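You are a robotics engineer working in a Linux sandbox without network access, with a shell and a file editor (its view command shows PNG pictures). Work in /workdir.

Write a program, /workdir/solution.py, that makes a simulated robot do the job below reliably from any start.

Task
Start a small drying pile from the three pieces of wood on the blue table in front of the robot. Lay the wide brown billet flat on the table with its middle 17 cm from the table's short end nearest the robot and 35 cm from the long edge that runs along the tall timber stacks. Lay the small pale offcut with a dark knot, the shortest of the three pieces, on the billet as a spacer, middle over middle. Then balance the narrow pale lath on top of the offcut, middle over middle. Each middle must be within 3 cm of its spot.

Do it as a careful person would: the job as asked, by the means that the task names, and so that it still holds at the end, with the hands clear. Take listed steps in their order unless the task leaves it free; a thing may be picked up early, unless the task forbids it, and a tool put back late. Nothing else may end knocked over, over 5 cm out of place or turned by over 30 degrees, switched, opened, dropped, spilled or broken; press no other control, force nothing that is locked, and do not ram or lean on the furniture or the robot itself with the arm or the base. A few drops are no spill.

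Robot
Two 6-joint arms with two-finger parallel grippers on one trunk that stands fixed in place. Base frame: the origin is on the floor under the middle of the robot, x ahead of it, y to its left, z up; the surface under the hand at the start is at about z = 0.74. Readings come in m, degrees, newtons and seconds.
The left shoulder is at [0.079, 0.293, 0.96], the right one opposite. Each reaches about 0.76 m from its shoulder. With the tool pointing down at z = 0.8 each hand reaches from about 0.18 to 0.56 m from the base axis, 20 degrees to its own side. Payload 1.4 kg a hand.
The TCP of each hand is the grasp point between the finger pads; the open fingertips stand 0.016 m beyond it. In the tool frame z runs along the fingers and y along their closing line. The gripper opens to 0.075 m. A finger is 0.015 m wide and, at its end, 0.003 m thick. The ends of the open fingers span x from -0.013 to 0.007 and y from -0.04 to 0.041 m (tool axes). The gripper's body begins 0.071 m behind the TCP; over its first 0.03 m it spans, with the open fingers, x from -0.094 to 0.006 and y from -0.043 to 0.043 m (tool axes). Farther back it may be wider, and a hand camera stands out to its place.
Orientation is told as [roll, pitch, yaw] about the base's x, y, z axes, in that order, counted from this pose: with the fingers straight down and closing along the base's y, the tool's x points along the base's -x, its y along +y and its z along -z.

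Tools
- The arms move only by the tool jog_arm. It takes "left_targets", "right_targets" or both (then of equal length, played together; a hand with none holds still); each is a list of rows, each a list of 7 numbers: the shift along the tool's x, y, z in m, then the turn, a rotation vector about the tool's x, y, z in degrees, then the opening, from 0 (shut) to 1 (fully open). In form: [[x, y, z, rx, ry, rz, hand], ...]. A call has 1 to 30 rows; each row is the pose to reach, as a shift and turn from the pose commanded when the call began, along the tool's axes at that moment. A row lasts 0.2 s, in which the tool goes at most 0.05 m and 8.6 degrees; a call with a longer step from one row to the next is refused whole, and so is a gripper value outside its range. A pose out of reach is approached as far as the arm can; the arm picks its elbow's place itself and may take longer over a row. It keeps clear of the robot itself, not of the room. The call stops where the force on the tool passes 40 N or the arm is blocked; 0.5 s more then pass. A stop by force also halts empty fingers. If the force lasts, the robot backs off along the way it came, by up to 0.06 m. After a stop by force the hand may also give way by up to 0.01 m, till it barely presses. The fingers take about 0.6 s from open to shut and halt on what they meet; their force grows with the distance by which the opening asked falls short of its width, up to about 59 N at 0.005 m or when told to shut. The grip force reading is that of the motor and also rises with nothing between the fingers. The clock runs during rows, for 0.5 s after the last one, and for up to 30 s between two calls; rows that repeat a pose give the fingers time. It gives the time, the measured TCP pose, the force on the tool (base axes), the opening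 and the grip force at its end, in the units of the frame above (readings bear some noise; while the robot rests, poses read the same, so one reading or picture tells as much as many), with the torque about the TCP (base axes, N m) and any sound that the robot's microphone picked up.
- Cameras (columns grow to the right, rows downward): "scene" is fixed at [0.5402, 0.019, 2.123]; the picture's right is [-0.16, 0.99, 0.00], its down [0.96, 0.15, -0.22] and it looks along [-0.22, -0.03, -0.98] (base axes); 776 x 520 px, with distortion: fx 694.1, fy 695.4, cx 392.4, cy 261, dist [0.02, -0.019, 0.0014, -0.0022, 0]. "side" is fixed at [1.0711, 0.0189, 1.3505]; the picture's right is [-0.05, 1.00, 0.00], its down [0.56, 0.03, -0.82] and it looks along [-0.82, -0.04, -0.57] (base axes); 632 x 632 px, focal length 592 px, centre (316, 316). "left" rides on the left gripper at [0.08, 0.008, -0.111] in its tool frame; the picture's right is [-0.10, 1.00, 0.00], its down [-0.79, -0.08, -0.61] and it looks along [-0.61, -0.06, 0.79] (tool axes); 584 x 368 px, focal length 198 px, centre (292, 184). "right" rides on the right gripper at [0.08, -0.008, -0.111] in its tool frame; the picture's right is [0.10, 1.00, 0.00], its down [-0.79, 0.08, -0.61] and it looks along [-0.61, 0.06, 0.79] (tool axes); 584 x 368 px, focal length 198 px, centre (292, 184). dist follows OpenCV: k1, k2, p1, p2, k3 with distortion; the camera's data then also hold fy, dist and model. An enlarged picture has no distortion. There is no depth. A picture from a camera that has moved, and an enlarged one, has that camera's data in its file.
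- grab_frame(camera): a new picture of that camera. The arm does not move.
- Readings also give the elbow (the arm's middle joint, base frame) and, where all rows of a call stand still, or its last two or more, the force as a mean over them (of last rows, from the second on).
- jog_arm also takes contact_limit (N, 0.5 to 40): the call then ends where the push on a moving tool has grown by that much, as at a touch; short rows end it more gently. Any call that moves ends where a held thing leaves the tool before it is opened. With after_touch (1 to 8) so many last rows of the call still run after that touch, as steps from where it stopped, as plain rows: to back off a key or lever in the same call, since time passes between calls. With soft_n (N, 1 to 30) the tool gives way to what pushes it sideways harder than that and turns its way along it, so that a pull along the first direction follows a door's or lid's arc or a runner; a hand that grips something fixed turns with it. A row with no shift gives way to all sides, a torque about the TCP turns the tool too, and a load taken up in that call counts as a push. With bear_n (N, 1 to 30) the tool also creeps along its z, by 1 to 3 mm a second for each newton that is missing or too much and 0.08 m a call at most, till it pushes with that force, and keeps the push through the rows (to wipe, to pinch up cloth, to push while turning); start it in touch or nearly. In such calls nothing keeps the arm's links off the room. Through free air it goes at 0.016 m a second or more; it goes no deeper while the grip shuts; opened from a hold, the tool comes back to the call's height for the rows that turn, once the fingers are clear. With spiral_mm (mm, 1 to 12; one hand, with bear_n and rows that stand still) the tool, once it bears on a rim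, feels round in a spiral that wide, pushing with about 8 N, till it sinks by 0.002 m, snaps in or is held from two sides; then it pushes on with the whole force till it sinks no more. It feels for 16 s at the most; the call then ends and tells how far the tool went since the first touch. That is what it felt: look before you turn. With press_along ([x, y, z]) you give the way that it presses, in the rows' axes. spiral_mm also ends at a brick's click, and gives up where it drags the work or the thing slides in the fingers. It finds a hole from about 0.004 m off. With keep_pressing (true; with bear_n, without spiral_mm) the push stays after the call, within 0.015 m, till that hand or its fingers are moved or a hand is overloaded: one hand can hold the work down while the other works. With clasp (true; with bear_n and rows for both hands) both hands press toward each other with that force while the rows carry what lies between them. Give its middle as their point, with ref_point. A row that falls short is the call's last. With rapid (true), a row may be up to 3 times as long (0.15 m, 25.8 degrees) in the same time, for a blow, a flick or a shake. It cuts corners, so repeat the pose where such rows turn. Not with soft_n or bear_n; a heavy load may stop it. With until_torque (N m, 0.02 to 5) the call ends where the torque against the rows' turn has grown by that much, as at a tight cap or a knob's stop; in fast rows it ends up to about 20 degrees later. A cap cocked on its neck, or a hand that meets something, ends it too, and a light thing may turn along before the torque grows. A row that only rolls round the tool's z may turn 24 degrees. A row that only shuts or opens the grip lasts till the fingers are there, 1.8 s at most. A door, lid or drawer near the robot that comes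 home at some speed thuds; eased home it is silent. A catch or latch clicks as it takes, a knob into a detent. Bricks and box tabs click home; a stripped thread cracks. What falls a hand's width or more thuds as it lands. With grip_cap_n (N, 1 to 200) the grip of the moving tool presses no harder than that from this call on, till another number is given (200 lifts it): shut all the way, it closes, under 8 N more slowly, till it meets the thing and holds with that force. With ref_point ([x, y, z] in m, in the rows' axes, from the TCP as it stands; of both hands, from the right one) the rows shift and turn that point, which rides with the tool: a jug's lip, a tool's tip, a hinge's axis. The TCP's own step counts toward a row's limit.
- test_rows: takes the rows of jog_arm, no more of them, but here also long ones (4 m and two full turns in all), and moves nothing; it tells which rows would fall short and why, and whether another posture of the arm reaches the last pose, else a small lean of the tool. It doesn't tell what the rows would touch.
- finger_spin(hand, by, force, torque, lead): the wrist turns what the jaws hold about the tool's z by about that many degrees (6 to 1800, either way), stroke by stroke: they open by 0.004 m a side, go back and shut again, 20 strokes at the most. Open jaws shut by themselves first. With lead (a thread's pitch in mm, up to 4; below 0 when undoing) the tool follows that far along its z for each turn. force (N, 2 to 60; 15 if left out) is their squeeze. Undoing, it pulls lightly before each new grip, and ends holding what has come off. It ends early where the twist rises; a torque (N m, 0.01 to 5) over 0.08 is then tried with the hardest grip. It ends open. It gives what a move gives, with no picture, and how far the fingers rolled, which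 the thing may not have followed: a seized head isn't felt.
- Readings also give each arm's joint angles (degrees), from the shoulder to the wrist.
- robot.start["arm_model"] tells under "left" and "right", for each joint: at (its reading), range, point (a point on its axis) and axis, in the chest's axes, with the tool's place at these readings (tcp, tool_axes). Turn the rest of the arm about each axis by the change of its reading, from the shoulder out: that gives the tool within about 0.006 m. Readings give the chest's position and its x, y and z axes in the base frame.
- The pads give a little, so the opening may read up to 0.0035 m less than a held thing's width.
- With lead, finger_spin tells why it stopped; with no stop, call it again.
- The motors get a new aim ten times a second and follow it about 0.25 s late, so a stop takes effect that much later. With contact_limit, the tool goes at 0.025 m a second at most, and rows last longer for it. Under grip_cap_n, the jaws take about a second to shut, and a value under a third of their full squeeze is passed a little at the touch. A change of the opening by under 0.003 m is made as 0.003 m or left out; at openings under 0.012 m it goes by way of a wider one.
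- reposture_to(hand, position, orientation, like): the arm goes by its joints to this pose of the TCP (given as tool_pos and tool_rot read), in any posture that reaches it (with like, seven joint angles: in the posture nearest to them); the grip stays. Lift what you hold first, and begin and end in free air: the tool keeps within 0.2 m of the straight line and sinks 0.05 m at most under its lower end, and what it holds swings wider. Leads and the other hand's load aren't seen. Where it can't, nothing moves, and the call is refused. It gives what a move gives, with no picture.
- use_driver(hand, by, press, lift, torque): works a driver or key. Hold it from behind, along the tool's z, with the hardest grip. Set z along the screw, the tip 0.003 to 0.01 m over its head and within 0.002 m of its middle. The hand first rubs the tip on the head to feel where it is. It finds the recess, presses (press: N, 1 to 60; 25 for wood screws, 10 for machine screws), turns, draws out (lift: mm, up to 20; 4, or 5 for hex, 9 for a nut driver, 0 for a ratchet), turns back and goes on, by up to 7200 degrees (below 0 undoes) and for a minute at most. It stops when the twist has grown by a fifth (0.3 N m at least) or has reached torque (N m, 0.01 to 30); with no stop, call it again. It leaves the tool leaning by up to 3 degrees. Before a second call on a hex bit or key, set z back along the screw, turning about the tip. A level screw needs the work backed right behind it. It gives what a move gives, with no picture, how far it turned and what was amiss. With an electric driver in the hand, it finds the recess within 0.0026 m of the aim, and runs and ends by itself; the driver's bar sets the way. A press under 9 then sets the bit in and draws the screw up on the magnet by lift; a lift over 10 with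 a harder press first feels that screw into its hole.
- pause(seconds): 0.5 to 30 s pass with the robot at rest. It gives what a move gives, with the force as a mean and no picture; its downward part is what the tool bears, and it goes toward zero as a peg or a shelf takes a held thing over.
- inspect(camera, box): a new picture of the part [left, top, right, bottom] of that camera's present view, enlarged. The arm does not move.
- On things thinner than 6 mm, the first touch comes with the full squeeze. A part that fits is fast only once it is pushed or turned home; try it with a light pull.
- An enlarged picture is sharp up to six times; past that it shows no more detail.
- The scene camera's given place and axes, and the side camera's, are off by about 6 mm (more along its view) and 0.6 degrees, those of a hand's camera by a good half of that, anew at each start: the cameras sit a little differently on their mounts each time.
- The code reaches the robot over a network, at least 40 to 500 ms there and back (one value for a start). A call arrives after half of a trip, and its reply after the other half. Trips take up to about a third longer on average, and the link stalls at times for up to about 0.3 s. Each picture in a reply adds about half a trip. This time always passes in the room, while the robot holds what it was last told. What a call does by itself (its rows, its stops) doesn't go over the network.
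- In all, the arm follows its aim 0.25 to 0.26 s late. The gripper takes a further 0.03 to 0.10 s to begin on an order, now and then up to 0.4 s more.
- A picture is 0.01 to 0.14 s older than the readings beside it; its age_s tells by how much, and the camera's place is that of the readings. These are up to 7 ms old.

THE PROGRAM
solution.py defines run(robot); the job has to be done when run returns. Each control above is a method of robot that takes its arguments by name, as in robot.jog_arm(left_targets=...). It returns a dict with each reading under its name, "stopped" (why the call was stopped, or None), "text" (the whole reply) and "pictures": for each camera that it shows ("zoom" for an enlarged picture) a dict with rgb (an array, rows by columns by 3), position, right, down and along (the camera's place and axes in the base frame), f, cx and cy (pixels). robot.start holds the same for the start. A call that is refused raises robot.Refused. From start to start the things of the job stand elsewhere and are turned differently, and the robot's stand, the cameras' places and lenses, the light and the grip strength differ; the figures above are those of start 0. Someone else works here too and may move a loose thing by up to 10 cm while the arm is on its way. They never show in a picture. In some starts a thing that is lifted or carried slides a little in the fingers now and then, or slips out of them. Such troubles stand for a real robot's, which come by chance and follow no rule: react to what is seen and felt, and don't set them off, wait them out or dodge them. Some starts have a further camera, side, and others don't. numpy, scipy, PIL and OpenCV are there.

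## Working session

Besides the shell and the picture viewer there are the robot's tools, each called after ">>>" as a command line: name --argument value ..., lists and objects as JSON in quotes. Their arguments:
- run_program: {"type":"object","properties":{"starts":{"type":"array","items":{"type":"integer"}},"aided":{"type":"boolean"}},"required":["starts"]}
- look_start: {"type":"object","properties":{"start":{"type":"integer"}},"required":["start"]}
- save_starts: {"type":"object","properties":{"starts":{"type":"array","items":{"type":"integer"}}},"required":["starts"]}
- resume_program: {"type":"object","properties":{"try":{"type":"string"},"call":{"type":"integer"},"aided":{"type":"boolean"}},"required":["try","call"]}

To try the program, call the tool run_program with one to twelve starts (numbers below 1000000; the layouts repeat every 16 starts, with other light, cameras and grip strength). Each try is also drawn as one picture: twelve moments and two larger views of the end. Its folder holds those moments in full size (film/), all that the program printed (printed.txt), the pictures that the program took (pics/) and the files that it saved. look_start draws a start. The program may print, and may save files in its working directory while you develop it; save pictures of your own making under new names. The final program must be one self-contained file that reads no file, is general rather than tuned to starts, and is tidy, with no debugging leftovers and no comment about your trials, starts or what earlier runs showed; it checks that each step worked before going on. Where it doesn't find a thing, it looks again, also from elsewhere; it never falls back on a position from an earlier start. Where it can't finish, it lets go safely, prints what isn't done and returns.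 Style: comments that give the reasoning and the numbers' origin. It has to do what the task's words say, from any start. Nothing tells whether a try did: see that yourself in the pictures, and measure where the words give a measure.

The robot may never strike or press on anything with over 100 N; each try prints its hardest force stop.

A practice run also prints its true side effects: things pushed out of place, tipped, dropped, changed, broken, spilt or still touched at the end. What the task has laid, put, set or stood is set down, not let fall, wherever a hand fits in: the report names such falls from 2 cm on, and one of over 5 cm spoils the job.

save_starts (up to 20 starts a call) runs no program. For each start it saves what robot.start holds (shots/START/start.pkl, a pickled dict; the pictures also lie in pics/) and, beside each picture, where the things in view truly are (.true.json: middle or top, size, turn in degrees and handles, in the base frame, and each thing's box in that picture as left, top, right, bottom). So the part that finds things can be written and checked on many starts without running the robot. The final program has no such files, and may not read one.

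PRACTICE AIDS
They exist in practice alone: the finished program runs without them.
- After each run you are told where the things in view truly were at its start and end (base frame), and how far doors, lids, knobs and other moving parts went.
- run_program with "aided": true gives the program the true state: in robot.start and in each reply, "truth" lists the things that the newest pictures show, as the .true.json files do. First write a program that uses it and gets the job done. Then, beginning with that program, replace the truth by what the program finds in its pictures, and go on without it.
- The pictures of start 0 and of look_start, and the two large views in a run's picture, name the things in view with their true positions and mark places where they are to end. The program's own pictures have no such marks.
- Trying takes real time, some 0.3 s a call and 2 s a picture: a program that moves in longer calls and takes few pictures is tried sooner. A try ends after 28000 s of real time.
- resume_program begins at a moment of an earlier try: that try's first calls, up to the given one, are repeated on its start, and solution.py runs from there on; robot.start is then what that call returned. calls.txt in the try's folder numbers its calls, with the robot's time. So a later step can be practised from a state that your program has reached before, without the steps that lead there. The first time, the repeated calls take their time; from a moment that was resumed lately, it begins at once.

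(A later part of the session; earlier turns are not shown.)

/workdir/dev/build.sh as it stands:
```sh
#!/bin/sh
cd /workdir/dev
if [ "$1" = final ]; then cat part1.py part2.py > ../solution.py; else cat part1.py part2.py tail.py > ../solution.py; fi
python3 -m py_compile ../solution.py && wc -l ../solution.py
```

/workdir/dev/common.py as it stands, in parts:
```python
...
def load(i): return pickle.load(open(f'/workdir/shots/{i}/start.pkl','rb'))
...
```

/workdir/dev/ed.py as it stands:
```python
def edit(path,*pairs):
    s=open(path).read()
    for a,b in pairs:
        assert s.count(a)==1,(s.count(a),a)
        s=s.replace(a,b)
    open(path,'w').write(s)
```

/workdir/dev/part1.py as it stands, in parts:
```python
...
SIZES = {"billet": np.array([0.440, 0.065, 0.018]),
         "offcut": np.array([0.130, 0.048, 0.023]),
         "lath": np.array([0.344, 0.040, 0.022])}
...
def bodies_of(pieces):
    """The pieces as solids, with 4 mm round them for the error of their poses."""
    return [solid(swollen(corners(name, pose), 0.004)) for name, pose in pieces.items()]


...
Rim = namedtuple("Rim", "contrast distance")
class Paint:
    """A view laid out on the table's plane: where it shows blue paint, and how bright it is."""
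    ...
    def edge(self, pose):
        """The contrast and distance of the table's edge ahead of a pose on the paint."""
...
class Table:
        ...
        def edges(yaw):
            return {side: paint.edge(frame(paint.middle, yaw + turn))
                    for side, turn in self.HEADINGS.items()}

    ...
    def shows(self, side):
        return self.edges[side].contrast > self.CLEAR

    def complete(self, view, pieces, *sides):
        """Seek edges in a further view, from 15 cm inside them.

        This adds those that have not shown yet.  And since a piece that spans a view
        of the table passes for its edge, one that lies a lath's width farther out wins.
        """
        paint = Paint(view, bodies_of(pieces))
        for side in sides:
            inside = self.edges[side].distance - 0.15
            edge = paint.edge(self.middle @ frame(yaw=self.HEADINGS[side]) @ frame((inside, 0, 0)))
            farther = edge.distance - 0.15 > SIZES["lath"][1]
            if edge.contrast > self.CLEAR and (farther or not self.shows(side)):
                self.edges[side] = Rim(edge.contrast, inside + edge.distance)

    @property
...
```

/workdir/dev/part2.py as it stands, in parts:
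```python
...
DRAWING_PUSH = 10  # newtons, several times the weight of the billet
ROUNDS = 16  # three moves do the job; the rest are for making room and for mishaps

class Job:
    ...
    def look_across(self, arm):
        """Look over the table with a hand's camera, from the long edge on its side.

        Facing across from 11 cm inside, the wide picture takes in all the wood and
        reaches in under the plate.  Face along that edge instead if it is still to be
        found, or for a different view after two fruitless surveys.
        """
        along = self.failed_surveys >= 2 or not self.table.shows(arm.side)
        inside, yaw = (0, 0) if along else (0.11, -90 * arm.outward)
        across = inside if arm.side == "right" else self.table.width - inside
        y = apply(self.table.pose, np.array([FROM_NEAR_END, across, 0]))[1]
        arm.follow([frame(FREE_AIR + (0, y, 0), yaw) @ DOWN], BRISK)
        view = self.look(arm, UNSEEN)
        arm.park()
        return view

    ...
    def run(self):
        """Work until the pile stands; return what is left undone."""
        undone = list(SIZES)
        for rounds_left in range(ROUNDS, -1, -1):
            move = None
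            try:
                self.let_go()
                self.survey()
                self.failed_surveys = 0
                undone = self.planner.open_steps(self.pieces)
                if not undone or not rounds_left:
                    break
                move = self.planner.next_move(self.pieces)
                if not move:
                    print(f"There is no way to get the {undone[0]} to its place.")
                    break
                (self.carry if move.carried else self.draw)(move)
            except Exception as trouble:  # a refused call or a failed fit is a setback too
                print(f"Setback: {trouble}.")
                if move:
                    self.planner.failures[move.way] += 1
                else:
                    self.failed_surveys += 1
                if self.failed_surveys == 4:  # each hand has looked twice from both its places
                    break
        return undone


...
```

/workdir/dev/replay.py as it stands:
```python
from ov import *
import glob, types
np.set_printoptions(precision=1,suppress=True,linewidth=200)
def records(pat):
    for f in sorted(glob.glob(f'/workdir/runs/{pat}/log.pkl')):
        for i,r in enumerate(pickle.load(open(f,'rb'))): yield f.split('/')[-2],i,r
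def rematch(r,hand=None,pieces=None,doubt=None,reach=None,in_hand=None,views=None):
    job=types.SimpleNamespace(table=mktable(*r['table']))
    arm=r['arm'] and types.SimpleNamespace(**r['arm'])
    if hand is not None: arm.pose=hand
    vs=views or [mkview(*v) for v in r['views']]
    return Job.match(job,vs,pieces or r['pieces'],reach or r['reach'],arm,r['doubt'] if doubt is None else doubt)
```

```bash
cd /workdir/dev; export OMP_NUM_THREADS=1; grep -n "look#[0-9] \|look#1[0-2] \|!!\|==" ../runs/041_start19020/trace.txt | cut -c1-390; python3 - <<'E'
from replay import *
L=pickle.load(open('/workdir/runs/041_start19020/log.pkl','rb'))
for i in range(12): print(i,{k:(round(float(a)),round(float(b),3)) for k,(a,b) in L[i]['tab']['edges'].items()})
E
python3 ov.py 041_start19020 4 8:0 9:0
```

```text
3:look#0 
4:look#1 | o [276.  218.4 751.5] [ 0.  -0.  -2.4] err [-18.   -0.6   0.5] tilt 0 | l [ 425.7 -397.6  751. ] [ 0.   0.  -0.5] err [-18.3  -4.6   0. ] tilt 0 
6:look#2 l dhand [-7.3  7.6 -4.4] [ 1.3  1.4 -1. ] drift [-7.3  7.6 -4.4] [ 1.3  1.4 -1. ] | o [277.2 217.9 751.5] [ 0. -0. -2.] err [-16.8  -1.1   0.5] tilt 0 | l [ 425.6 -398.2  751. ] [ 0.  -0.  -0.1] err [-18.4  -5.2   0. ] tilt 0 
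8:look#3 | o [277.4 217.6 751.5] [-0.  -0.  -1.7] err [-16.6  -1.4   0.5] tilt 0 | l [ 425.6 -398.2  751. ] [ 0.  -0.  -0.1] err [-18.4  -5.2   0. ] tilt 0 
10:look#4 r dhand [0.  5.2 0.3] [ 1.  -0.1  1.8] drift [0.  5.2 0.3] [ 1.  -0.1  1.8] | o [276.5 218.7 751.5] [ 0. -0. -2.] err [-17.5  -0.3   0.5] tilt 0 | l [ 425.5 -398.2  751. ] [ 0.  -0.  -0.2] err [-18.5  -5.2   0. ] tilt 0 
12:look#5 | o [276.5 218.7 751.5] [ 0. -0. -2.] err [-17.5  -0.3   0.5] tilt 0 | l [ 425.5 -398.7  751. ] [ 0.  -0.  -0.1] err [-18.5  -5.7   0. ] tilt 0 ASTRAY [{'lath'}]
13:look#6 
14:look#7 | b [242.6 -25.7 749. ] [ 0.  -0.  89.9] err [-18.4  15.3   0. ] tilt 0 | o [276.  218.4 751.5] [ 0.  -0.  -2.4] err [-18.   -0.6   0.5] tilt 0 | l [ 425.7 -397.4  751. ] [ 0.   0.  -0.6] err [-18.3  -4.4   0. ] tilt 0 
16:look#8 l dhand [-1.6 -1.4 -2.9] [ 0.8  0.1 -0.6] drift [-9.   6.2 -7.3] [ 2.1  1.5 -1.6] | b [242.8 -26.4 749. ] [ 0.   0.  89.8] err [-18.2  14.6   0. ] tilt 0 | o [276.4 218.2 751.5] [-0.  -0.  -1.2] err [-17.6  -0.8   0.5] tilt 0 | l [ 425.6 -398.2  751. ] [ 0.  -0.  -0.2] err [-18.4  -5.2   0. ] tilt 0 
19:look#9 r dhand [-10.2  -6.9   0.8] [2.5 4.  0.2] drift [-10.2  -1.7   1.1] [3.5 3.9 2. ] | b [242.7 -37.4 749. ] [ 0.  -0.  89.8] err [-18.3   3.6  -0. ] tilt 0 | o [276.2 217.4 751.5] [-0.  -0.  -0.8] err [-17.8  -1.6   0.5] tilt 0 | l [ 426.2 -398.2  751. ] [ 0.   0.  -0.2] err [-17.8  -5.2   0. ] tilt 0 
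21:== carry ('billet', 'right', 0, 0, 0) cost 1.4 [384.1 -77.4 749. ] 89
23:look#10 r dhand [-3.1  0.  -0.3] [-0.   0.3  0.2] drift [-13.3  -1.7   0.7] [3.5 4.2 2.2] | b [244.4 -40.6 749. ] [ 0.   0.  89.4] err [-16.6   0.4  -0. ] tilt 0 | l [ 426.2 -398.3  751. ] [ 0.   0.  -0.1] err [-17.8  -5.3   0. ] tilt 0 | o [276.8 216.9 751.5] [ 0.  -0.  -0.7] err [-17.2  -2.1   0.5] tilt 0 
25:look#11 r dhand [ 0.4 -0.   0. ] [-0.  -0.   0.1] drift [-12.9  -1.7   0.8] [3.5 4.2 2.3] | b [244.7 -44.5 749. ] [ 0.  -0.  89.2] err [-16.3  -3.5  -0. ] tilt 0 | l [ 426.3 -398.5  751. ] [ 0.  0. -0.] err [-17.7  -5.5   0. ] tilt 0 | o [277.2 216.5 751.5] [ 0.  -0.  -0.7] err [-16.8  -2.5   0.5] tilt 0 
38:look#12 r dhand [-0.5  0.  -0.1] [-0.  0.  0.] drift [-13.3  -1.7   0.6] [3.5 4.2 2.3] | b [245.2 -45.1 749. ] [ 0.  -0.  89.1] err [-15.8  -4.1   0. ] tilt 0 | l [ 426.3 -398.5  751. ] [ 0.  0. -0.] err [-17.7  -5.5   0. ] tilt 0 | o [276.6 216.7 751.5] [ 0.  -0.  -0.7] err [-17.4  -2.3   0.5] tilt 0 
63:== carry ('offcut', 'left', 0, 0, 10) cost 2.1 [386.2 -76.  769.5] -151
105:== carry ('lath', 'right', 0, 0, 0) cost 0.6 [386.5 -79.6 792. ] 89
0 {'near': (19, 0.362), 'right': (41, 0.338), 'left': (62, 0.345)}
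1 {'near': (19, 0.362), 'right': (41, 0.338), 'left': (62, 0.345)}
2 {'near': (19, 0.362), 'right': (41, 0.338), 'left': (62, 0.345)}
3 {'near': (19, 0.362), 'right': (41, 0.338), 'left': (62, 0.345)}
4 {'near': (19, 0.362), 'right': (41, 0.338), 'left': (62, 0.345)}
5 {'near': (26, 0.422), 'right': (41, 0.338), 'left': (62, 0.345)}
6 {'near': (26, 0.422), 'right': (41, 0.338), 'left': (62, 0.345)}
7 {'near': (26, 0.422), 'right': (41, 0.338), 'left': (62, 0.345)}
8 {'near': (26, 0.422), 'right': (41, 0.338), 'left': (62, 0.345)}
9 {'near': (26, 0.422), 'right': (41, 0.338), 'left': (62, 0.345)}
10 {'near': (26, 0.422), 'right': (41, 0.338), 'left': (62, 0.345)}
11 {'near': (26, 0.422), 'right': (41, 0.338), 'left': (62, 0.345)}
4 0 {'offcut': (0, 0, False), 'lath': (55, 55, False)} None
4 1 {'offcut': (21, 21, False), 'lath': (62, 62, False)} None
8 0 {'billet': (72, 72, False), 'offcut': (50, 50, False), 'lath': (0, 0, False)} None
9 0 {'billet': (71, 71, False), 'offcut': (0, 0, False), 'lath': (80, 80, False)} None
```

View /workdir/pics/o.png

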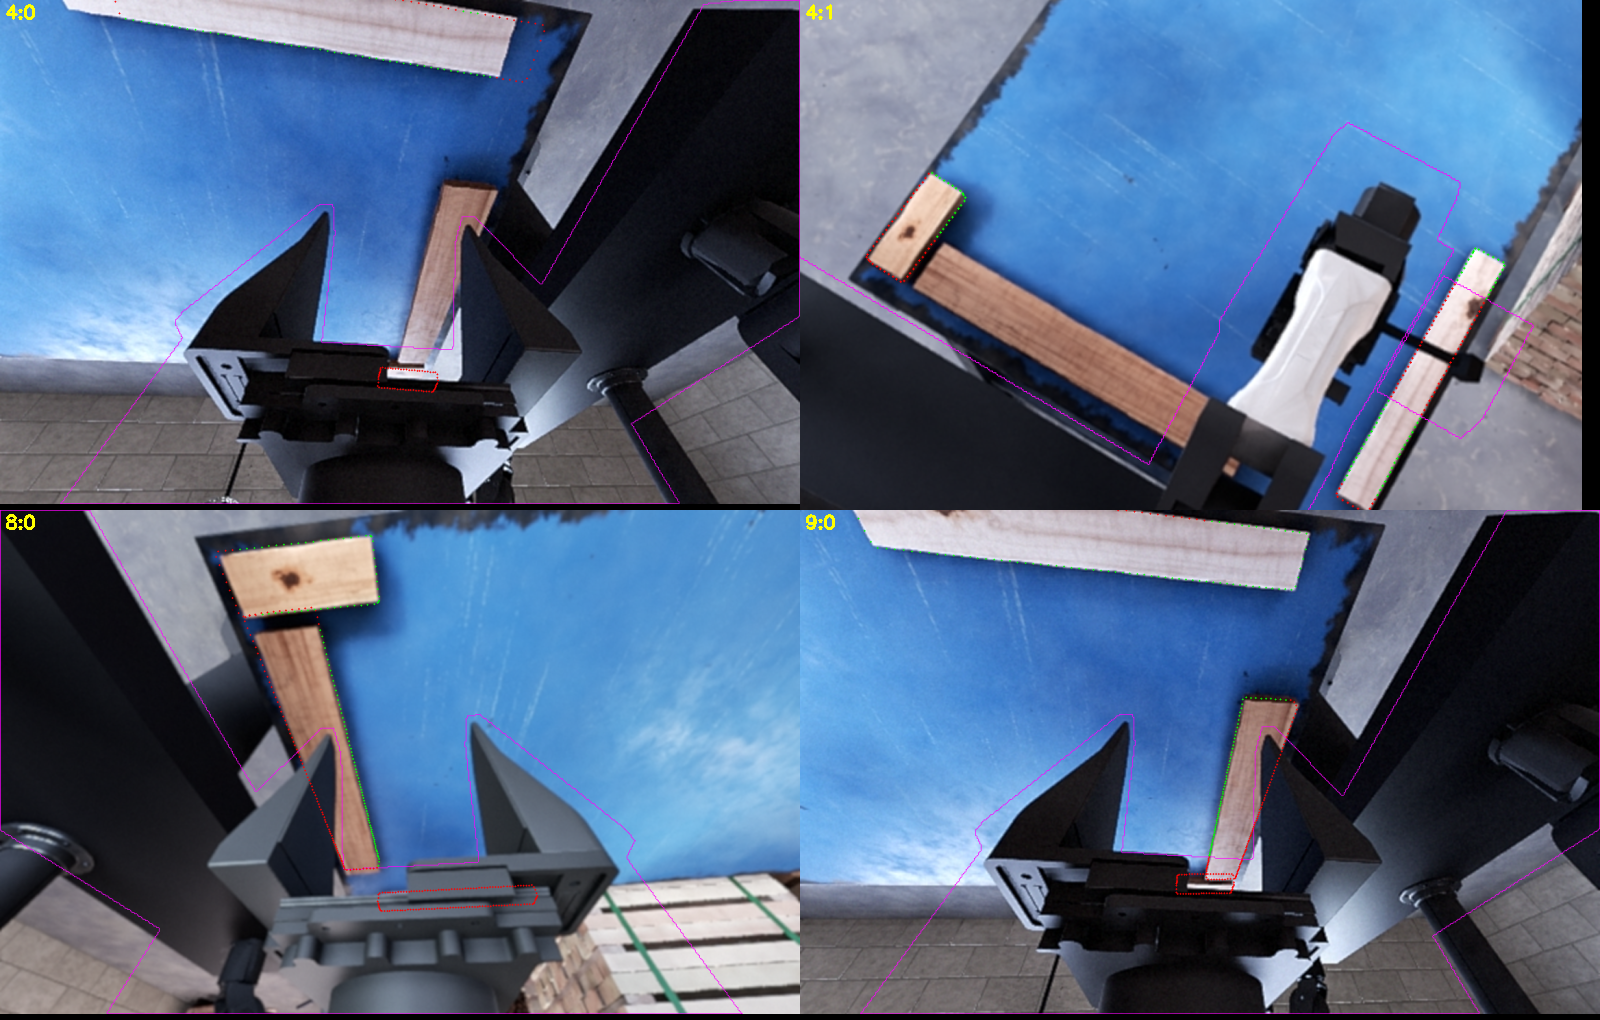

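```bash
cd /workdir/dev; python3 - <<'E'
from ed import edit
edit('part1.py',
('''        This adds those that have not shown yet.  And since a piece that spans a view
        of the table passes for its edge, one that lies a lath's width farther out wins.
        """
        paint = Paint(view, bodies_of(pieces))
''','''        This adds those that have not shown yet.  And since a piece that spans a view of
        the table passes for its edge, one that is 2 cm farther out wins.  It takes all
        the pieces to tie a hand's view to the one from above; while any is missing, an
        edge only widens the search for it and still counts as not shown.
        """
        paint, tied = Paint(view, bodies_of(pieces)), len(pieces) == len(SIZES)
'''),
('''            farther = edge.distance - 0.15 > SIZES["lath"][1]
            if edge.contrast > self.CLEAR and (farther or not self.shows(side)):
                self.edges[side] = Rim(edge.contrast, inside + edge.distance)
''','''            farther = edge.distance - 0.15 > 0.02
            if edge.contrast > self.CLEAR and (farther or (tied and not self.shows(side))):
                self.edges[side] = Rim(edge.contrast if tied else 0, inside + edge.distance)
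'''))
edit('part2.py',
('''or for a different view after two fruitless surveys.''','''and for a change after every two fruitless surveys.'''),
('''along = self.failed_surveys >= 2 or not''','''along = self.failed_surveys // 2 % 2 or not'''),
('''                if self.failed_surveys == 4:  # each hand has looked twice from both its places
''','''                if self.failed_surveys == 8:  # the hands have been round their places twice
'''),
('''ROUNDS = 16  #''','''ROUNDS = 20  #'''))
E
awk 'length>100' part1.py part2.py; sh build.sh; cat t_ext.py
```

```text
1444 ../solution.py
from replay import *
L=pickle.load(open('/workdir/runs/024_start17014/log.pkl','rb')); pic,pose,screens=L[1]['views'][0]
bodies=[np.c_[b[:,:3]@pose[:3,:3].T, b[:,3]-(b[:,:3]@pose[:3,:3].T)@pose[:3,3]] for b in screens]
NM={'wide wooden billet':'billet','wooden offcut':'offcut','short pale lath':'lath'}
rows={}
for k in range(30000,30120):
    S=load(k); T=truth(k%16); p=S['pictures']['scene']; v=View(p,camera_pose(p)); g=np.array(T['far table top']['top']); vis={}
    for n,m in NM.items():
        pts=apply(frame(T[n]['centre'],90 if m=='billet' else 0),grid(np.linspace(-.5,.5,20),np.linspace(-.5,.5,3),.5).reshape(-1,3)*SIZES[m])
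        vis[m]=v.sees(pts,bodies).mean()
    c=g-(.17,.35,0); t=np.arange(0,.8,.01)[:,None]
    right=(v.sees(c+t*(1,0,0),bodies)&v.sees(c+t*(1,0,0)-(0,.035,0),bodies)).sum()
    left=(v.sees(c+t*(1,0,0)+(0,.68,0),bodies)&v.sees(c+t*(1,0,0)+(0,.715,0),bodies)).sum()
    blue=v.warmth<-0.45; tab=apply(frame(c),grid(np.arange(.1,.7,.01),np.arange(.05,.63,.01),0)); ok=v.sees(tab)
    w=v.read(v.warmth,tab)[ok]; b=v.read(v.rgb[...,2],tab)[ok]; m=w<-0.3
    hands=[S['pictures'][s]['rgb'].astype(float) for s in ('left','right')]
    rows[k]=dict(lath=vis['lath'],billet=vis['billet'],offcut=vis['offcut'],right=right,left=left,warm=np.median(w[m]),nwarm=-np.median(w[m]),bright=np.median(b[m]),nbright=-np.median(b[m]),
      elev=unit(v.eye-g)[2],f=p['f']/norm(v.eye-g),hand=min(h.mean() for h in hands),nhand=-max(h.mean() for h in hands),
      glare=-max((View(S['pictures'][s],np.eye(4)).rgb.min(-1)>235).mean() for s in ('left','right')),sglare=-(v.read(v.wood,tab)[ok]>1.2).mean())
for key in rows[30000]:
    o=sorted(rows,key=lambda k:rows[k][key]); print(key,'median %.2f'%rows[o[60]][key],[(k,k%16,round(float(rows[k][key]),2)) for k in o[:4]])
```

>>> run_program --starts '[19020,17018,14009,16012]' --aided true

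```text
start 19020: the program ran to its end; ended at 209 s after 150 calls; force stops 0; side effects: none; picture: runs/042_start19020/film.png
truly, at the start (base frame, m): wide wooden billet middle [0.261, -0.041, 0.749], turned 180.0 degrees; far table top top [0.37, -0.08, 0.74], turned 90.0 degrees; wooden offcut middle [0.294, 0.219, 0.751], turned 90.0 degrees; short pale lath middle [0.444, -0.393, 0.751], turned 90.0 degrees
truly, at the end (base frame, m): wide wooden billet middle [0.373, -0.071, 0.749], turned 179.0 degrees; far table top top [0.37, -0.08, 0.74], turned 90.0 degrees; wooden offcut middle [0.372, -0.073, 0.77], turned 119.0 degrees; short pale lath middle [0.372, -0.07, 0.792], turned 180.0 degrees
Setback: cannot find the billet.
carry billet right 0 0 0; carry offcut left 0 0 10; carry lath right 0 0 0; The pile stands.
clock 208.9

start 17018: the program ran to its end; ended at 196 s after 152 calls; force stops 0; side effects: none; picture: runs/042_start17018/film.png
truly, at the start (base frame, m): wide wooden billet middle [0.34, 0.1, 0.749], turned 180.0 degrees; far table top top [0.47, 0.02, 0.74], turned 90.0 degrees; wooden offcut middle [0.463, 0.282, 0.751], turned 90.0 degrees; short pale lath middle [0.609, -0.277, 0.751], turned 90.0 degrees
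truly, at the end (base frame, m): wide wooden billet middle [0.471, 0.03, 0.749], turned 140.0 degrees; far table top top [0.47, 0.02, 0.74], turned 90.0 degrees; wooden offcut middle [0.472, 0.029, 0.77], turned 50.0 degrees; short pale lath middle [0.479, 0.031, 0.792], turned 141.0 degrees
carry billet left 0 180 0; carry offcut left 0 0 -18; carry lath right 0 0 -32; The pile stands.
clock 195.3

start 14009: the program ran to its end; ended at 254 s after 165 calls; force stops 0; side effects: none; picture: runs/042_start14009/film.png
truly, at the start (base frame, m): wide wooden billet middle [0.186, -0.086, 0.749], turned 180.0 degrees; far table top top [0.32, -0.08, 0.74], turned 90.0 degrees; wooden offcut middle [0.332, 0.193, 0.751], turned 90.0 degrees; short pale lath middle [0.346, -0.366, 0.751], turned 90.0 degrees
truly, at the end (base frame, m): wide wooden billet middle [0.322, -0.074, 0.749], turned -160.0 degrees; far table top top [0.32, -0.08, 0.74], turned 90.0 degrees; wooden offcut middle [0.324, -0.076, 0.77], turned 109.0 degrees; short pale lath middle [0.326, -0.073, 0.792], turned -161.0 degrees
draw billet right draw 10; carry billet right 0 0 0; carry offcut left 0 0 0; carry lath right 0 0 0; The pile stands.
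clock 253.2

start 16012: the program ran to its end; ended at 192 s after 142 calls; force stops 0; side effects: none; picture: runs/042_start16012/film.png
truly, at the start (base frame, m): wide wooden billet middle [0.261, -0.041, 0.749], turned 180.0 degrees; far table top top [0.37, -0.08, 0.74], turned 90.0 degrees; wooden offcut middle [0.294, 0.219, 0.751], turned 90.0 degrees; short pale lath middle [0.444, -0.393, 0.751], turned 90.0 degrees
truly, at the end (base frame, m): wide wooden billet middle [0.367, -0.081, 0.749], turned 179.0 degrees; far table top top [0.37, -0.08, 0.74], turned 90.0 degrees; wooden offcut middle [0.366, -0.082, 0.77], turned 120.0 degrees; short pale lath middle [0.371, -0.08, 0.792], turned 180.0 degrees
carry billet right 0 0 0; carry offcut left 0 0 0; carry lath right 0 0 0; The pile stands.
clock 191.7
```

```bash
df -h /workdir | tail -1; cd /workdir/runs; rm -f 00*/log.pkl 01[0-4]*/log.pkl; df -h /workdir | tail -1
```

```text
/dev/vda        252G   16G   66G  20% /
/dev/vda        252G   14G   68G  17% /
```

>>> run_program --starts '[41003,41019,41035,41007,41023,41039,41004,41020,41036,41001,41017,41033]'

```text
start 41003: the program ran to its end; ended at 236 s after 169 calls; force stops 0; side effects: none; picture: runs/043_start41003/film.png
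truly, at the start (base frame, m): wide wooden billet middle [0.241, 0.027, 0.749], turned 180.0 degrees; far table top top [0.37, -0.08, 0.74], turned 90.0 degrees; wooden offcut middle [0.456, 0.238, 0.751], turned 90.0 degrees; short pale lath middle [0.505, -0.358, 0.751], turned 90.0 degrees
truly, at the end (base frame, m): wide wooden billet middle [0.371, -0.076, 0.749], turned 179.0 degrees; far table top top [0.37, -0.08, 0.74], turned 90.0 degrees; wooden offcut middle [0.371, -0.077, 0.77], turned 89.0 degrees; short pale lath middle [0.368, -0.076, 0.792], turned 180.0 degrees
draw billet right draw 10; carry billet right 0 0 0; carry offcut left 0 0 -10; carry lath right 0 0 0; The pile stands.
clock 235.7

start 41019: the program ran to its end; ended at 277 s after 169 calls; force stops 0; side effects: none; picture: runs/043_start41019/film.png
truly, at the start (base frame, m): wide wooden billet middle [0.241, 0.027, 0.749], turned 180.0 degrees; far table top top [0.37, -0.08, 0.74], turned 90.0 degrees; wooden offcut middle [0.456, 0.238, 0.751], turned 90.0 degrees; short pale lath middle [0.505, -0.358, 0.751], turned 90.0 degrees
truly, at the end (base frame, m): wide wooden billet middle [0.373, -0.072, 0.749], turned -180.0 degrees; far table top top [0.37, -0.08, 0.74], turned 90.0 degrees; wooden offcut middle [0.373, -0.074, 0.77], turned 89.0 degrees; short pale lath middle [0.372, -0.069, 0.792], turned -180.0 degrees
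draw billet right draw 10; carry billet right 0 0 0; carry offcut left 0 0 -10; carry lath right 0 0 0; The pile stands.
clock 276.7

start 41035: the program ran to its end; ended at 195 s after 151 calls; force stops 0; side effects: none; picture: runs/043_start41035/film.png
truly, at the start (base frame, m): wide wooden billet middle [0.241, 0.027, 0.749], turned 180.0 degrees; far table top top [0.37, -0.08, 0.74], turned 90.0 degrees; wooden offcut middle [0.456, 0.238, 0.751], turned 90.0 degrees; short pale lath middle [0.505, -0.358, 0.751], turned 90.0 degrees
truly, at the end (base frame, m): wide wooden billet middle [0.375, -0.072, 0.749], turned 180.0 degrees; far table top top [0.37, -0.08, 0.74], turned 90.0 degrees; wooden offcut middle [0.378, -0.071, 0.77], turned 89.0 degrees; short pale lath middle [0.38, -0.069, 0.792], turned 179.0 degrees
carry billet right 0 0 0; carry offcut left 0 0 -10; carry lath right 0 0 0; The pile stands.
clock 194.6

start 41007: the program ran to its end; ended at 223 s after 169 calls; force stops 0; side effects: none; picture: runs/043_start41007/film.png
truly, at the start (base frame, m): wide wooden billet middle [0.235, -0.031, 0.749], turned 180.0 degrees; far table top top [0.37, -0.08, 0.74], turned 90.0 degrees; wooden offcut middle [0.433, 0.197, 0.751], turned 90.0 degrees; short pale lath middle [0.518, -0.247, 0.751], turned 90.0 degrees
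truly, at the end (base frame, m): wide wooden billet middle [0.368, -0.077, 0.749], turned 150.0 degrees; far table top top [0.37, -0.08, 0.74], turned 90.0 degrees; wooden offcut middle [0.368, -0.079, 0.77], turned 60.0 degrees; short pale lath middle [0.368, -0.077, 0.792], turned 150.0 degrees
draw billet left draw 10; carry billet right 0 0 0; carry offcut left 0 0 -10; carry lath right 0 0 -10; The pile stands.
clock 222.6

start 41023: the program ran to its end; ended at 236 s after 164 calls; force stops 0; side effects: none; picture: runs/043_start41023/film.png
truly, at the start (base frame, m): wide wooden billet middle [0.235, -0.031, 0.749], turned -180.0 degrees; far table top top [0.37, -0.08, 0.74], turned 90.0 degrees; wooden offcut middle [0.433, 0.197, 0.751], turned 90.0 degrees; short pale lath middle [0.518, -0.247, 0.751], turned 90.0 degrees
truly, at the end (base frame, m): wide wooden billet middle [0.375, -0.074, 0.749], turned 150.0 degrees; far table top top [0.37, -0.08, 0.74], turned 90.0 degrees; wooden offcut middle [0.375, -0.077, 0.77], turned 60.0 degrees; short pale lath middle [0.377, -0.076, 0.792], turned 150.0 degrees
draw billet left draw 10; carry billet right 0 0 0; carry offcut left 0 0 -10; carry lath right 0 0 -10; The pile stands.
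clock 235.9

start 41039: the program ran to its end; ended at 256 s after 164 calls; force stops 0; side effects: none; picture: runs/043_start41039/film.png
truly, at the start (base frame, m): wide wooden billet middle [0.235, -0.031, 0.749], turned 180.0 degrees; far table top top [0.37, -0.08, 0.74], turned 90.0 degrees; wooden offcut middle [0.433, 0.197, 0.751], turned 90.0 degrees; short pale lath middle [0.518, -0.247, 0.751], turned 90.0 degrees
truly, at the end (base frame, m): wide wooden billet middle [0.371, -0.077, 0.749], turned 150.0 degrees; far table top top [0.37, -0.08, 0.74], turned 90.0 degrees; wooden offcut middle [0.371, -0.081, 0.77], turned 60.0 degrees; short pale lath middle [0.37, -0.082, 0.792], turned 149.0 degrees
draw billet left draw 10; carry billet right 0 0 0; carry offcut left 0 0 -10; carry lath right 0 0 -10; The pile stands.
clock 255.5

start 41004: the program ran to its end; ended at 210 s after 144 calls; force stops 0; side effects: none; picture: runs/043_start41004/film.png
truly, at the start (base frame, m): wide wooden billet middle [0.261, -0.041, 0.749], turned 180.0 degrees; far table top top [0.37, -0.08, 0.74], turned 90.0 degrees; wooden offcut middle [0.294, 0.219, 0.751], turned 90.0 degrees; short pale lath middle [0.444, -0.393, 0.751], turned 90.0 degrees
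truly, at the end (base frame, m): wide wooden billet middle [0.373, -0.074, 0.749], turned 180.0 degrees; far table top top [0.37, -0.08, 0.74], turned 90.0 degrees; wooden offcut middle [0.372, -0.075, 0.77], turned 119.0 degrees; short pale lath middle [0.373, -0.073, 0.792], turned -180.0 degrees
carry billet right 0 0 0; carry offcut left 0 0 0; carry lath right 0 0 0; The pile stands.
clock 209.4

start 41020: the program ran to its end; ended at 214 s after 144 calls; force stops 0; side effects: none; picture: runs/043_start41020/film.png
truly, at the start (base frame, m): wide wooden billet middle [0.261, -0.041, 0.749], turned 180.0 degrees; far table top top [0.37, -0.08, 0.74], turned 90.0 degrees; wooden offcut middle [0.294, 0.219, 0.751], turned 90.0 degrees; short pale lath middle [0.444, -0.393, 0.751], turned 90.0 degrees
truly, at the end (base frame, m): wide wooden billet middle [0.37, -0.077, 0.749], turned -180.0 degrees; far table top top [0.37, -0.08, 0.74], turned 90.0 degrees; wooden offcut middle [0.372, -0.078, 0.77], turned -75.0 degrees; short pale lath middle [0.374, -0.074, 0.792], turned -180.0 degrees
carry billet right 0 0 0; carry offcut left 0 0 10; carry lath right 0 0 0; The pile stands.
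clock 213.9

start 41036: the program ran to its end; ended at 258 s after 143 calls; force stops 0; side effects: none; picture: runs/043_start41036/film.png
truly, at the start (base frame, m): wide wooden billet middle [0.261, -0.041, 0.749], turned 180.0 degrees; far table top top [0.37, -0.08, 0.74], turned 90.0 degrees; wooden offcut middle [0.294, 0.219, 0.751], turned 90.0 degrees; short pale lath middle [0.444, -0.393, 0.751], turned 90.0 degrees
truly, at the end (base frame, m): wide wooden billet middle [0.372, -0.076, 0.749], turned 180.0 degrees; far table top top [0.37, -0.08, 0.74], turned 90.0 degrees; wooden offcut middle [0.371, -0.076, 0.77], turned 119.0 degrees; short pale lath middle [0.375, -0.073, 0.792], turned 180.0 degrees
carry billet right 0 0 0; carry offcut left 0 0 0; carry lath right 0 0 0; The pile stands.
clock 256.6

start 41001: the program ran to its end; ended at 233 s after 165 calls; force stops 0; side effects: none; picture: runs/043_start41001/film.png
truly, at the start (base frame, m): wide wooden billet middle [0.186, -0.086, 0.749], turned 180.0 degrees; far table top top [0.32, -0.08, 0.74], turned 90.0 degrees; wooden offcut middle [0.332, 0.193, 0.751], turned 90.0 degrees; short pale lath middle [0.346, -0.366, 0.751], turned 90.0 degrees
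truly, at the end (base frame, m): wide wooden billet middle [0.328, -0.074, 0.749], turned -160.0 degrees; far table top top [0.32, -0.08, 0.74], turned 90.0 degrees; wooden offcut middle [0.329, -0.073, 0.77], turned 109.0 degrees; short pale lath middle [0.333, -0.073, 0.792], turned -161.0 degrees
draw billet right draw 10; carry billet right 0 0 10; carry offcut left 0 0 0; carry lath right 0 0 0; The pile stands.
clock 232.5

start 41017: the program ran to its end; ended at 269 s after 168 calls; force stops 0; side effects: none; picture: runs/043_start41017/film.png
truly, at the start (base frame, m): wide wooden billet middle [0.186, -0.086, 0.749], turned 180.0 degrees; far table top top [0.32, -0.08, 0.74], turned 90.0 degrees; wooden offcut middle [0.332, 0.193, 0.751], turned 90.0 degrees; short pale lath middle [0.346, -0.366, 0.751], turned 90.0 degrees
truly, at the end (base frame, m): wide wooden billet middle [0.328, -0.077, 0.749], turned -160.0 degrees; far table top top [0.32, -0.08, 0.74], turned 90.0 degrees; wooden offcut middle [0.328, -0.073, 0.77], turned 109.0 degrees; short pale lath middle [0.33, -0.07, 0.792], turned -161.0 degrees
draw billet right draw 10; carry billet left 0 180 -10; carry offcut left 0 0 0; carry lath right 0 0 0; The pile stands.
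clock 268.5

start 41033: the program ran to its end; ended at 246 s after 164 calls; force stops 0; side effects: none; picture: runs/043_start41033/film.png
truly, at the start (base frame, m): wide wooden billet middle [0.186, -0.086, 0.749], turned 180.0 degrees; far table top top [0.32, -0.08, 0.74], turned 90.0 degrees; wooden offcut middle [0.332, 0.193, 0.751], turned 90.0 degrees; short pale lath middle [0.346, -0.366, 0.751], turned 90.0 degrees
truly, at the end (base frame, m): wide wooden billet middle [0.327, -0.073, 0.749], turned 155.0 degrees; far table top top [0.32, -0.08, 0.74], turned 90.0 degrees; wooden offcut middle [0.328, -0.073, 0.77], turned 65.0 degrees; short pale lath middle [0.326, -0.075, 0.792], turned 155.0 degrees
draw billet right draw 10; carry billet left 0 180 0; carry offcut left 0 0 -10; carry lath right 0 0 0; The pile stands.
clock 245.7
```

>>> run_program --starts '[41011,41027,41043,41014,41030,41046,41006,41022,41038,41008,41024,41040]'

```text
start 41011: the program ran to its end; ended at 296 s after 209 calls; force stops 0; side effects: none; picture: runs/044_start41011/film.png
truly, at the start (base frame, m): wide wooden billet middle [0.235, -0.136, 0.749], turned 180.0 degrees; far table top top [0.37, -0.13, 0.74], turned 90.0 degrees; wooden offcut middle [0.261, 0.174, 0.751], turned 90.0 degrees; short pale lath middle [0.467, -0.302, 0.751], turned 90.0 degrees
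truly, at the end (base frame, m): wide wooden billet middle [0.376, -0.12, 0.749], turned -180.0 degrees; far table top top [0.37, -0.13, 0.74], turned 90.0 degrees; wooden offcut middle [0.378, -0.124, 0.77], turned -75.0 degrees; short pale lath middle [0.377, -0.122, 0.792], turned 180.0 degrees
carry lath right 0 0 0; draw billet right draw 18; carry billet right 0 180 0; carry offcut left 0 0 18; carry lath right 0 0 0; The pile stands.
clock 296.0

start 41027: the program ran to its end; ended at 270 s after 209 calls; force stops 0; side effects: none; picture: runs/044_start41027/film.png
truly, at the start (base frame, m): wide wooden billet middle [0.235, -0.136, 0.749], turned 180.0 degrees; far table top top [0.37, -0.13, 0.74], turned 90.0 degrees; wooden offcut middle [0.261, 0.174, 0.751], turned 90.0 degrees; short pale lath middle [0.467, -0.302, 0.751], turned 90.0 degrees
truly, at the end (base frame, m): wide wooden billet middle [0.372, -0.127, 0.749], turned 180.0 degrees; far table top top [0.37, -0.13, 0.74], turned 90.0 degrees; wooden offcut middle [0.371, -0.128, 0.77], turned 150.0 degrees; short pale lath middle [0.374, -0.128, 0.792], turned 0.0 degrees
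carry lath right 0 0 0; draw billet right draw 18; carry billet right 0 0 0; carry offcut left 0 0 18; carry lath right 0 180 0; The pile stands.
clock 270.1

start 41043: the program ran to its end; ended at 298 s after 208 calls; force stops 0; side effects: none; picture: runs/044_start41043/film.png
truly, at the start (base frame, m): wide wooden billet middle [0.235, -0.136, 0.749], turned 180.0 degrees; far table top top [0.37, -0.13, 0.74], turned 90.0 degrees; wooden offcut middle [0.261, 0.174, 0.751], turned 90.0 degrees; short pale lath middle [0.467, -0.302, 0.751], turned 90.0 degrees
truly, at the end (base frame, m): wide wooden billet middle [0.374, -0.141, 0.749], turned 180.0 degrees; far table top top [0.37, -0.13, 0.74], turned 90.0 degrees; wooden offcut middle [0.375, -0.14, 0.77], turned 150.0 degrees; short pale lath middle [0.373, -0.138, 0.792], turned 180.0 degrees
carry lath right 0 0 0; draw billet right draw 10; carry billet right 0 0 0; carry offcut left 0 0 18; carry lath right 0 0 0; The pile stands.
clock 297.7

start 41014: the program ran to its end; ended at 198 s after 150 calls; force stops 0; side effects: none; picture: runs/044_start41014/film.png
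truly, at the start (base frame, m): wide wooden billet middle [0.248, -0.122, 0.749], turned 180.0 degrees; far table top top [0.37, -0.13, 0.74], turned 90.0 degrees; wooden offcut middle [0.313, 0.162, 0.751], turned 90.0 degrees; short pale lath middle [0.437, -0.423, 0.751], turned 90.0 degrees
truly, at the end (base frame, m): wide wooden billet middle [0.372, -0.129, 0.749], turned -180.0 degrees; far table top top [0.37, -0.13, 0.74], turned 90.0 degrees; wooden offcut middle [0.374, -0.128, 0.77], turned 60.0 degrees; short pale lath middle [0.374, -0.124, 0.792], turned -180.0 degrees
carry billet left 0 180 -25; carry offcut right 0 180 18; carry lath right 0 0 0; The pile stands.
clock 197.8

start 41030: the program ran to its end; ended at 242 s after 166 calls; force stops 0; side effects: none; picture: runs/044_start41030/film.png
truly, at the start (base frame, m): wide wooden billet middle [0.248, -0.122, 0.749], turned 180.0 degrees; far table top top [0.37, -0.13, 0.74], turned 90.0 degrees; wooden offcut middle [0.313, 0.162, 0.751], turned 90.0 degrees; short pale lath middle [0.437, -0.423, 0.751], turned 90.0 degrees
truly, at the end (base frame, m): wide wooden billet middle [0.369, -0.128, 0.749], turned -180.0 degrees; far table top top [0.37, -0.13, 0.74], turned 90.0 degrees; wooden offcut middle [0.375, -0.127, 0.77], turned 61.0 degrees; short pale lath middle [0.376, -0.127, 0.792], turned 180.0 degrees
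draw billet right draw 18; carry billet right 0 0 0; carry offcut right 0 180 10; carry lath right 0 0 0; The pile stands.
clock 241.8

start 41046: the program ran to its end; ended at 223 s after 154 calls; force stops 0; side effects: none; picture: runs/044_start41046/film.png
truly, at the start (base frame, m): wide wooden billet middle [0.248, -0.122, 0.749], turned 180.0 degrees; far table top top [0.37, -0.13, 0.74], turned 90.0 degrees; wooden offcut middle [0.313, 0.162, 0.751], turned 90.0 degrees; short pale lath middle [0.437, -0.423, 0.751], turned 90.0 degrees
truly, at the end (base frame, m): wide wooden billet middle [0.376, -0.118, 0.749], turned 180.0 degrees; far table top top [0.37, -0.13, 0.74], turned 90.0 degrees; wooden offcut middle [0.376, -0.118, 0.77], turned -75.0 degrees; short pale lath middle [0.378, -0.113, 0.792], turned 180.0 degrees
carry billet right 0 0 0; carry offcut left 0 0 10; carry lath right 0 0 0; The pile stands.
clock 222.8

start 41006: the program ran to its end; ended at 213 s after 143 calls; force stops 0; side effects: none; picture: runs/044_start41006/film.png
truly, at the start (base frame, m): wide wooden billet middle [0.241, -0.055, 0.749], turned 180.0 degrees; far table top top [0.37, -0.08, 0.74], turned 90.0 degrees; wooden offcut middle [0.341, 0.24, 0.751], turned 90.0 degrees; short pale lath middle [0.509, -0.394, 0.751], turned 90.0 degrees
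truly, at the end (base frame, m): wide wooden billet middle [0.373, -0.074, 0.749], turned 180.0 degrees; far table top top [0.37, -0.08, 0.74], turned 90.0 degrees; wooden offcut middle [0.376, -0.078, 0.77], turned 90.0 degrees; short pale lath middle [0.378, -0.076, 0.792], turned -180.0 degrees
carry billet right 0 0 -25; carry offcut left 0 0 -10; carry lath right 0 0 -10; The pile stands.
clock 212.8

start 41022: the program ran to its end; ended at 229 s after 166 calls; force stops 0; side effects: none; picture: runs/044_start41022/film.png
truly, at the start (base frame, m): wide wooden billet middle [0.241, -0.055, 0.749], turned 180.0 degrees; far table top top [0.37, -0.08, 0.74], turned 90.0 degrees; wooden offcut middle [0.341, 0.24, 0.751], turned 90.0 degrees; short pale lath middle [0.509, -0.394, 0.751], turned 90.0 degrees
truly, at the end (base frame, m): wide wooden billet middle [0.369, -0.082, 0.749], turned 180.0 degrees; far table top top [0.37, -0.08, 0.74], turned 90.0 degrees; wooden offcut middle [0.372, -0.091, 0.77], turned 89.0 degrees; short pale lath middle [0.371, -0.093, 0.792], turned 180.0 degrees
draw billet right draw 10; carry billet right 0 0 0; carry offcut left 0 0 -18; carry lath right 0 0 -10; The pile stands.
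clock 228.3

start 41038: the program ran to its end; ended at 186 s after 146 calls; force stops 0; side effects: none; picture: runs/044_start41038/film.png
truly, at the start (base frame, m): wide wooden billet middle [0.241, -0.055, 0.749], turned 180.0 degrees; far table top top [0.37, -0.08, 0.74], turned 90.0 degrees; wooden offcut middle [0.341, 0.24, 0.751], turned 90.0 degrees; short pale lath middle [0.509, -0.394, 0.751], turned 90.0 degrees
truly, at the end (base frame, m): wide wooden billet middle [0.373, -0.075, 0.749], turned 180.0 degrees; far table top top [0.37, -0.08, 0.74], turned 90.0 degrees; wooden offcut middle [0.374, -0.079, 0.77], turned 90.0 degrees; short pale lath middle [0.376, -0.078, 0.792], turned 180.0 degrees
carry billet right 0 0 -32; carry offcut left 0 0 -10; carry lath right 0 0 -10; The pile stands.
clock 185.6

start 41008: the program ran to its end; ended at 220 s after 167 calls; force stops 0; side effects: none; picture: runs/044_start41008/film.png
truly, at the start (base frame, m): wide wooden billet middle [0.228, 0.066, 0.749], turned -180.0 degrees; far table top top [0.37, -0.03, 0.74], turned 90.0 degrees; wooden offcut middle [0.412, 0.29, 0.751], turned 90.0 degrees; short pale lath middle [0.44, -0.293, 0.751], turned 90.0 degrees
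truly, at the end (base frame, m): wide wooden billet middle [0.37, -0.043, 0.749], turned 150.0 degrees; far table top top [0.37, -0.03, 0.74], turned 90.0 degrees; wooden offcut middle [0.37, -0.049, 0.77], turned 60.0 degrees; short pale lath middle [0.374, -0.045, 0.792], turned 150.0 degrees
draw billet left draw 10; carry billet left 0 180 0; carry offcut left 0 0 -10; carry lath right 0 0 0; The pile stands.
clock 219.7

start 41024: the program ran to its end; ended at 225 s after 170 calls; force stops 0; side effects: none; picture: runs/044_start41024/film.png
truly, at the start (base frame, m): wide wooden billet middle [0.228, 0.066, 0.749], turned -180.0 degrees; far table top top [0.37, -0.03, 0.74], turned 90.0 degrees; wooden offcut middle [0.412, 0.29, 0.751], turned 90.0 degrees; short pale lath middle [0.44, -0.293, 0.751], turned 90.0 degrees
truly, at the end (base frame, m): wide wooden billet middle [0.367, -0.014, 0.749], turned -180.0 degrees; far table top top [0.37, -0.03, 0.74], turned 90.0 degrees; wooden offcut middle [0.367, -0.018, 0.77], turned 90.0 degrees; short pale lath middle [0.368, -0.013, 0.792], turned -179.0 degrees
draw billet left draw 10; carry billet right 0 0 0; carry offcut left 0 0 0; carry lath right 0 0 0; The pile stands.
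clock 224.3

start 41040: the program ran to its end; ended at 216 s after 168 calls; force stops 0; side effects: none; picture: runs/044_start41040/film.png
truly, at the start (base frame, m): wide wooden billet middle [0.228, 0.066, 0.749], turned -180.0 degrees; far table top top [0.37, -0.03, 0.74], turned 90.0 degrees; wooden offcut middle [0.412, 0.29, 0.751], turned 90.0 degrees; short pale lath middle [0.44, -0.293, 0.751], turned 90.0 degrees
truly, at the end (base frame, m): wide wooden billet middle [0.375, -0.026, 0.749], turned 175.0 degrees; far table top top [0.37, -0.03, 0.74], turned 90.0 degrees; wooden offcut middle [0.375, -0.032, 0.77], turned 85.0 degrees; short pale lath middle [0.374, -0.033, 0.792], turned 175.0 degrees
draw billet left draw 10; carry billet right 0 0 0; carry offcut left 0 0 0; carry lath right 0 0 0; The pile stands.
clock 215.9
```

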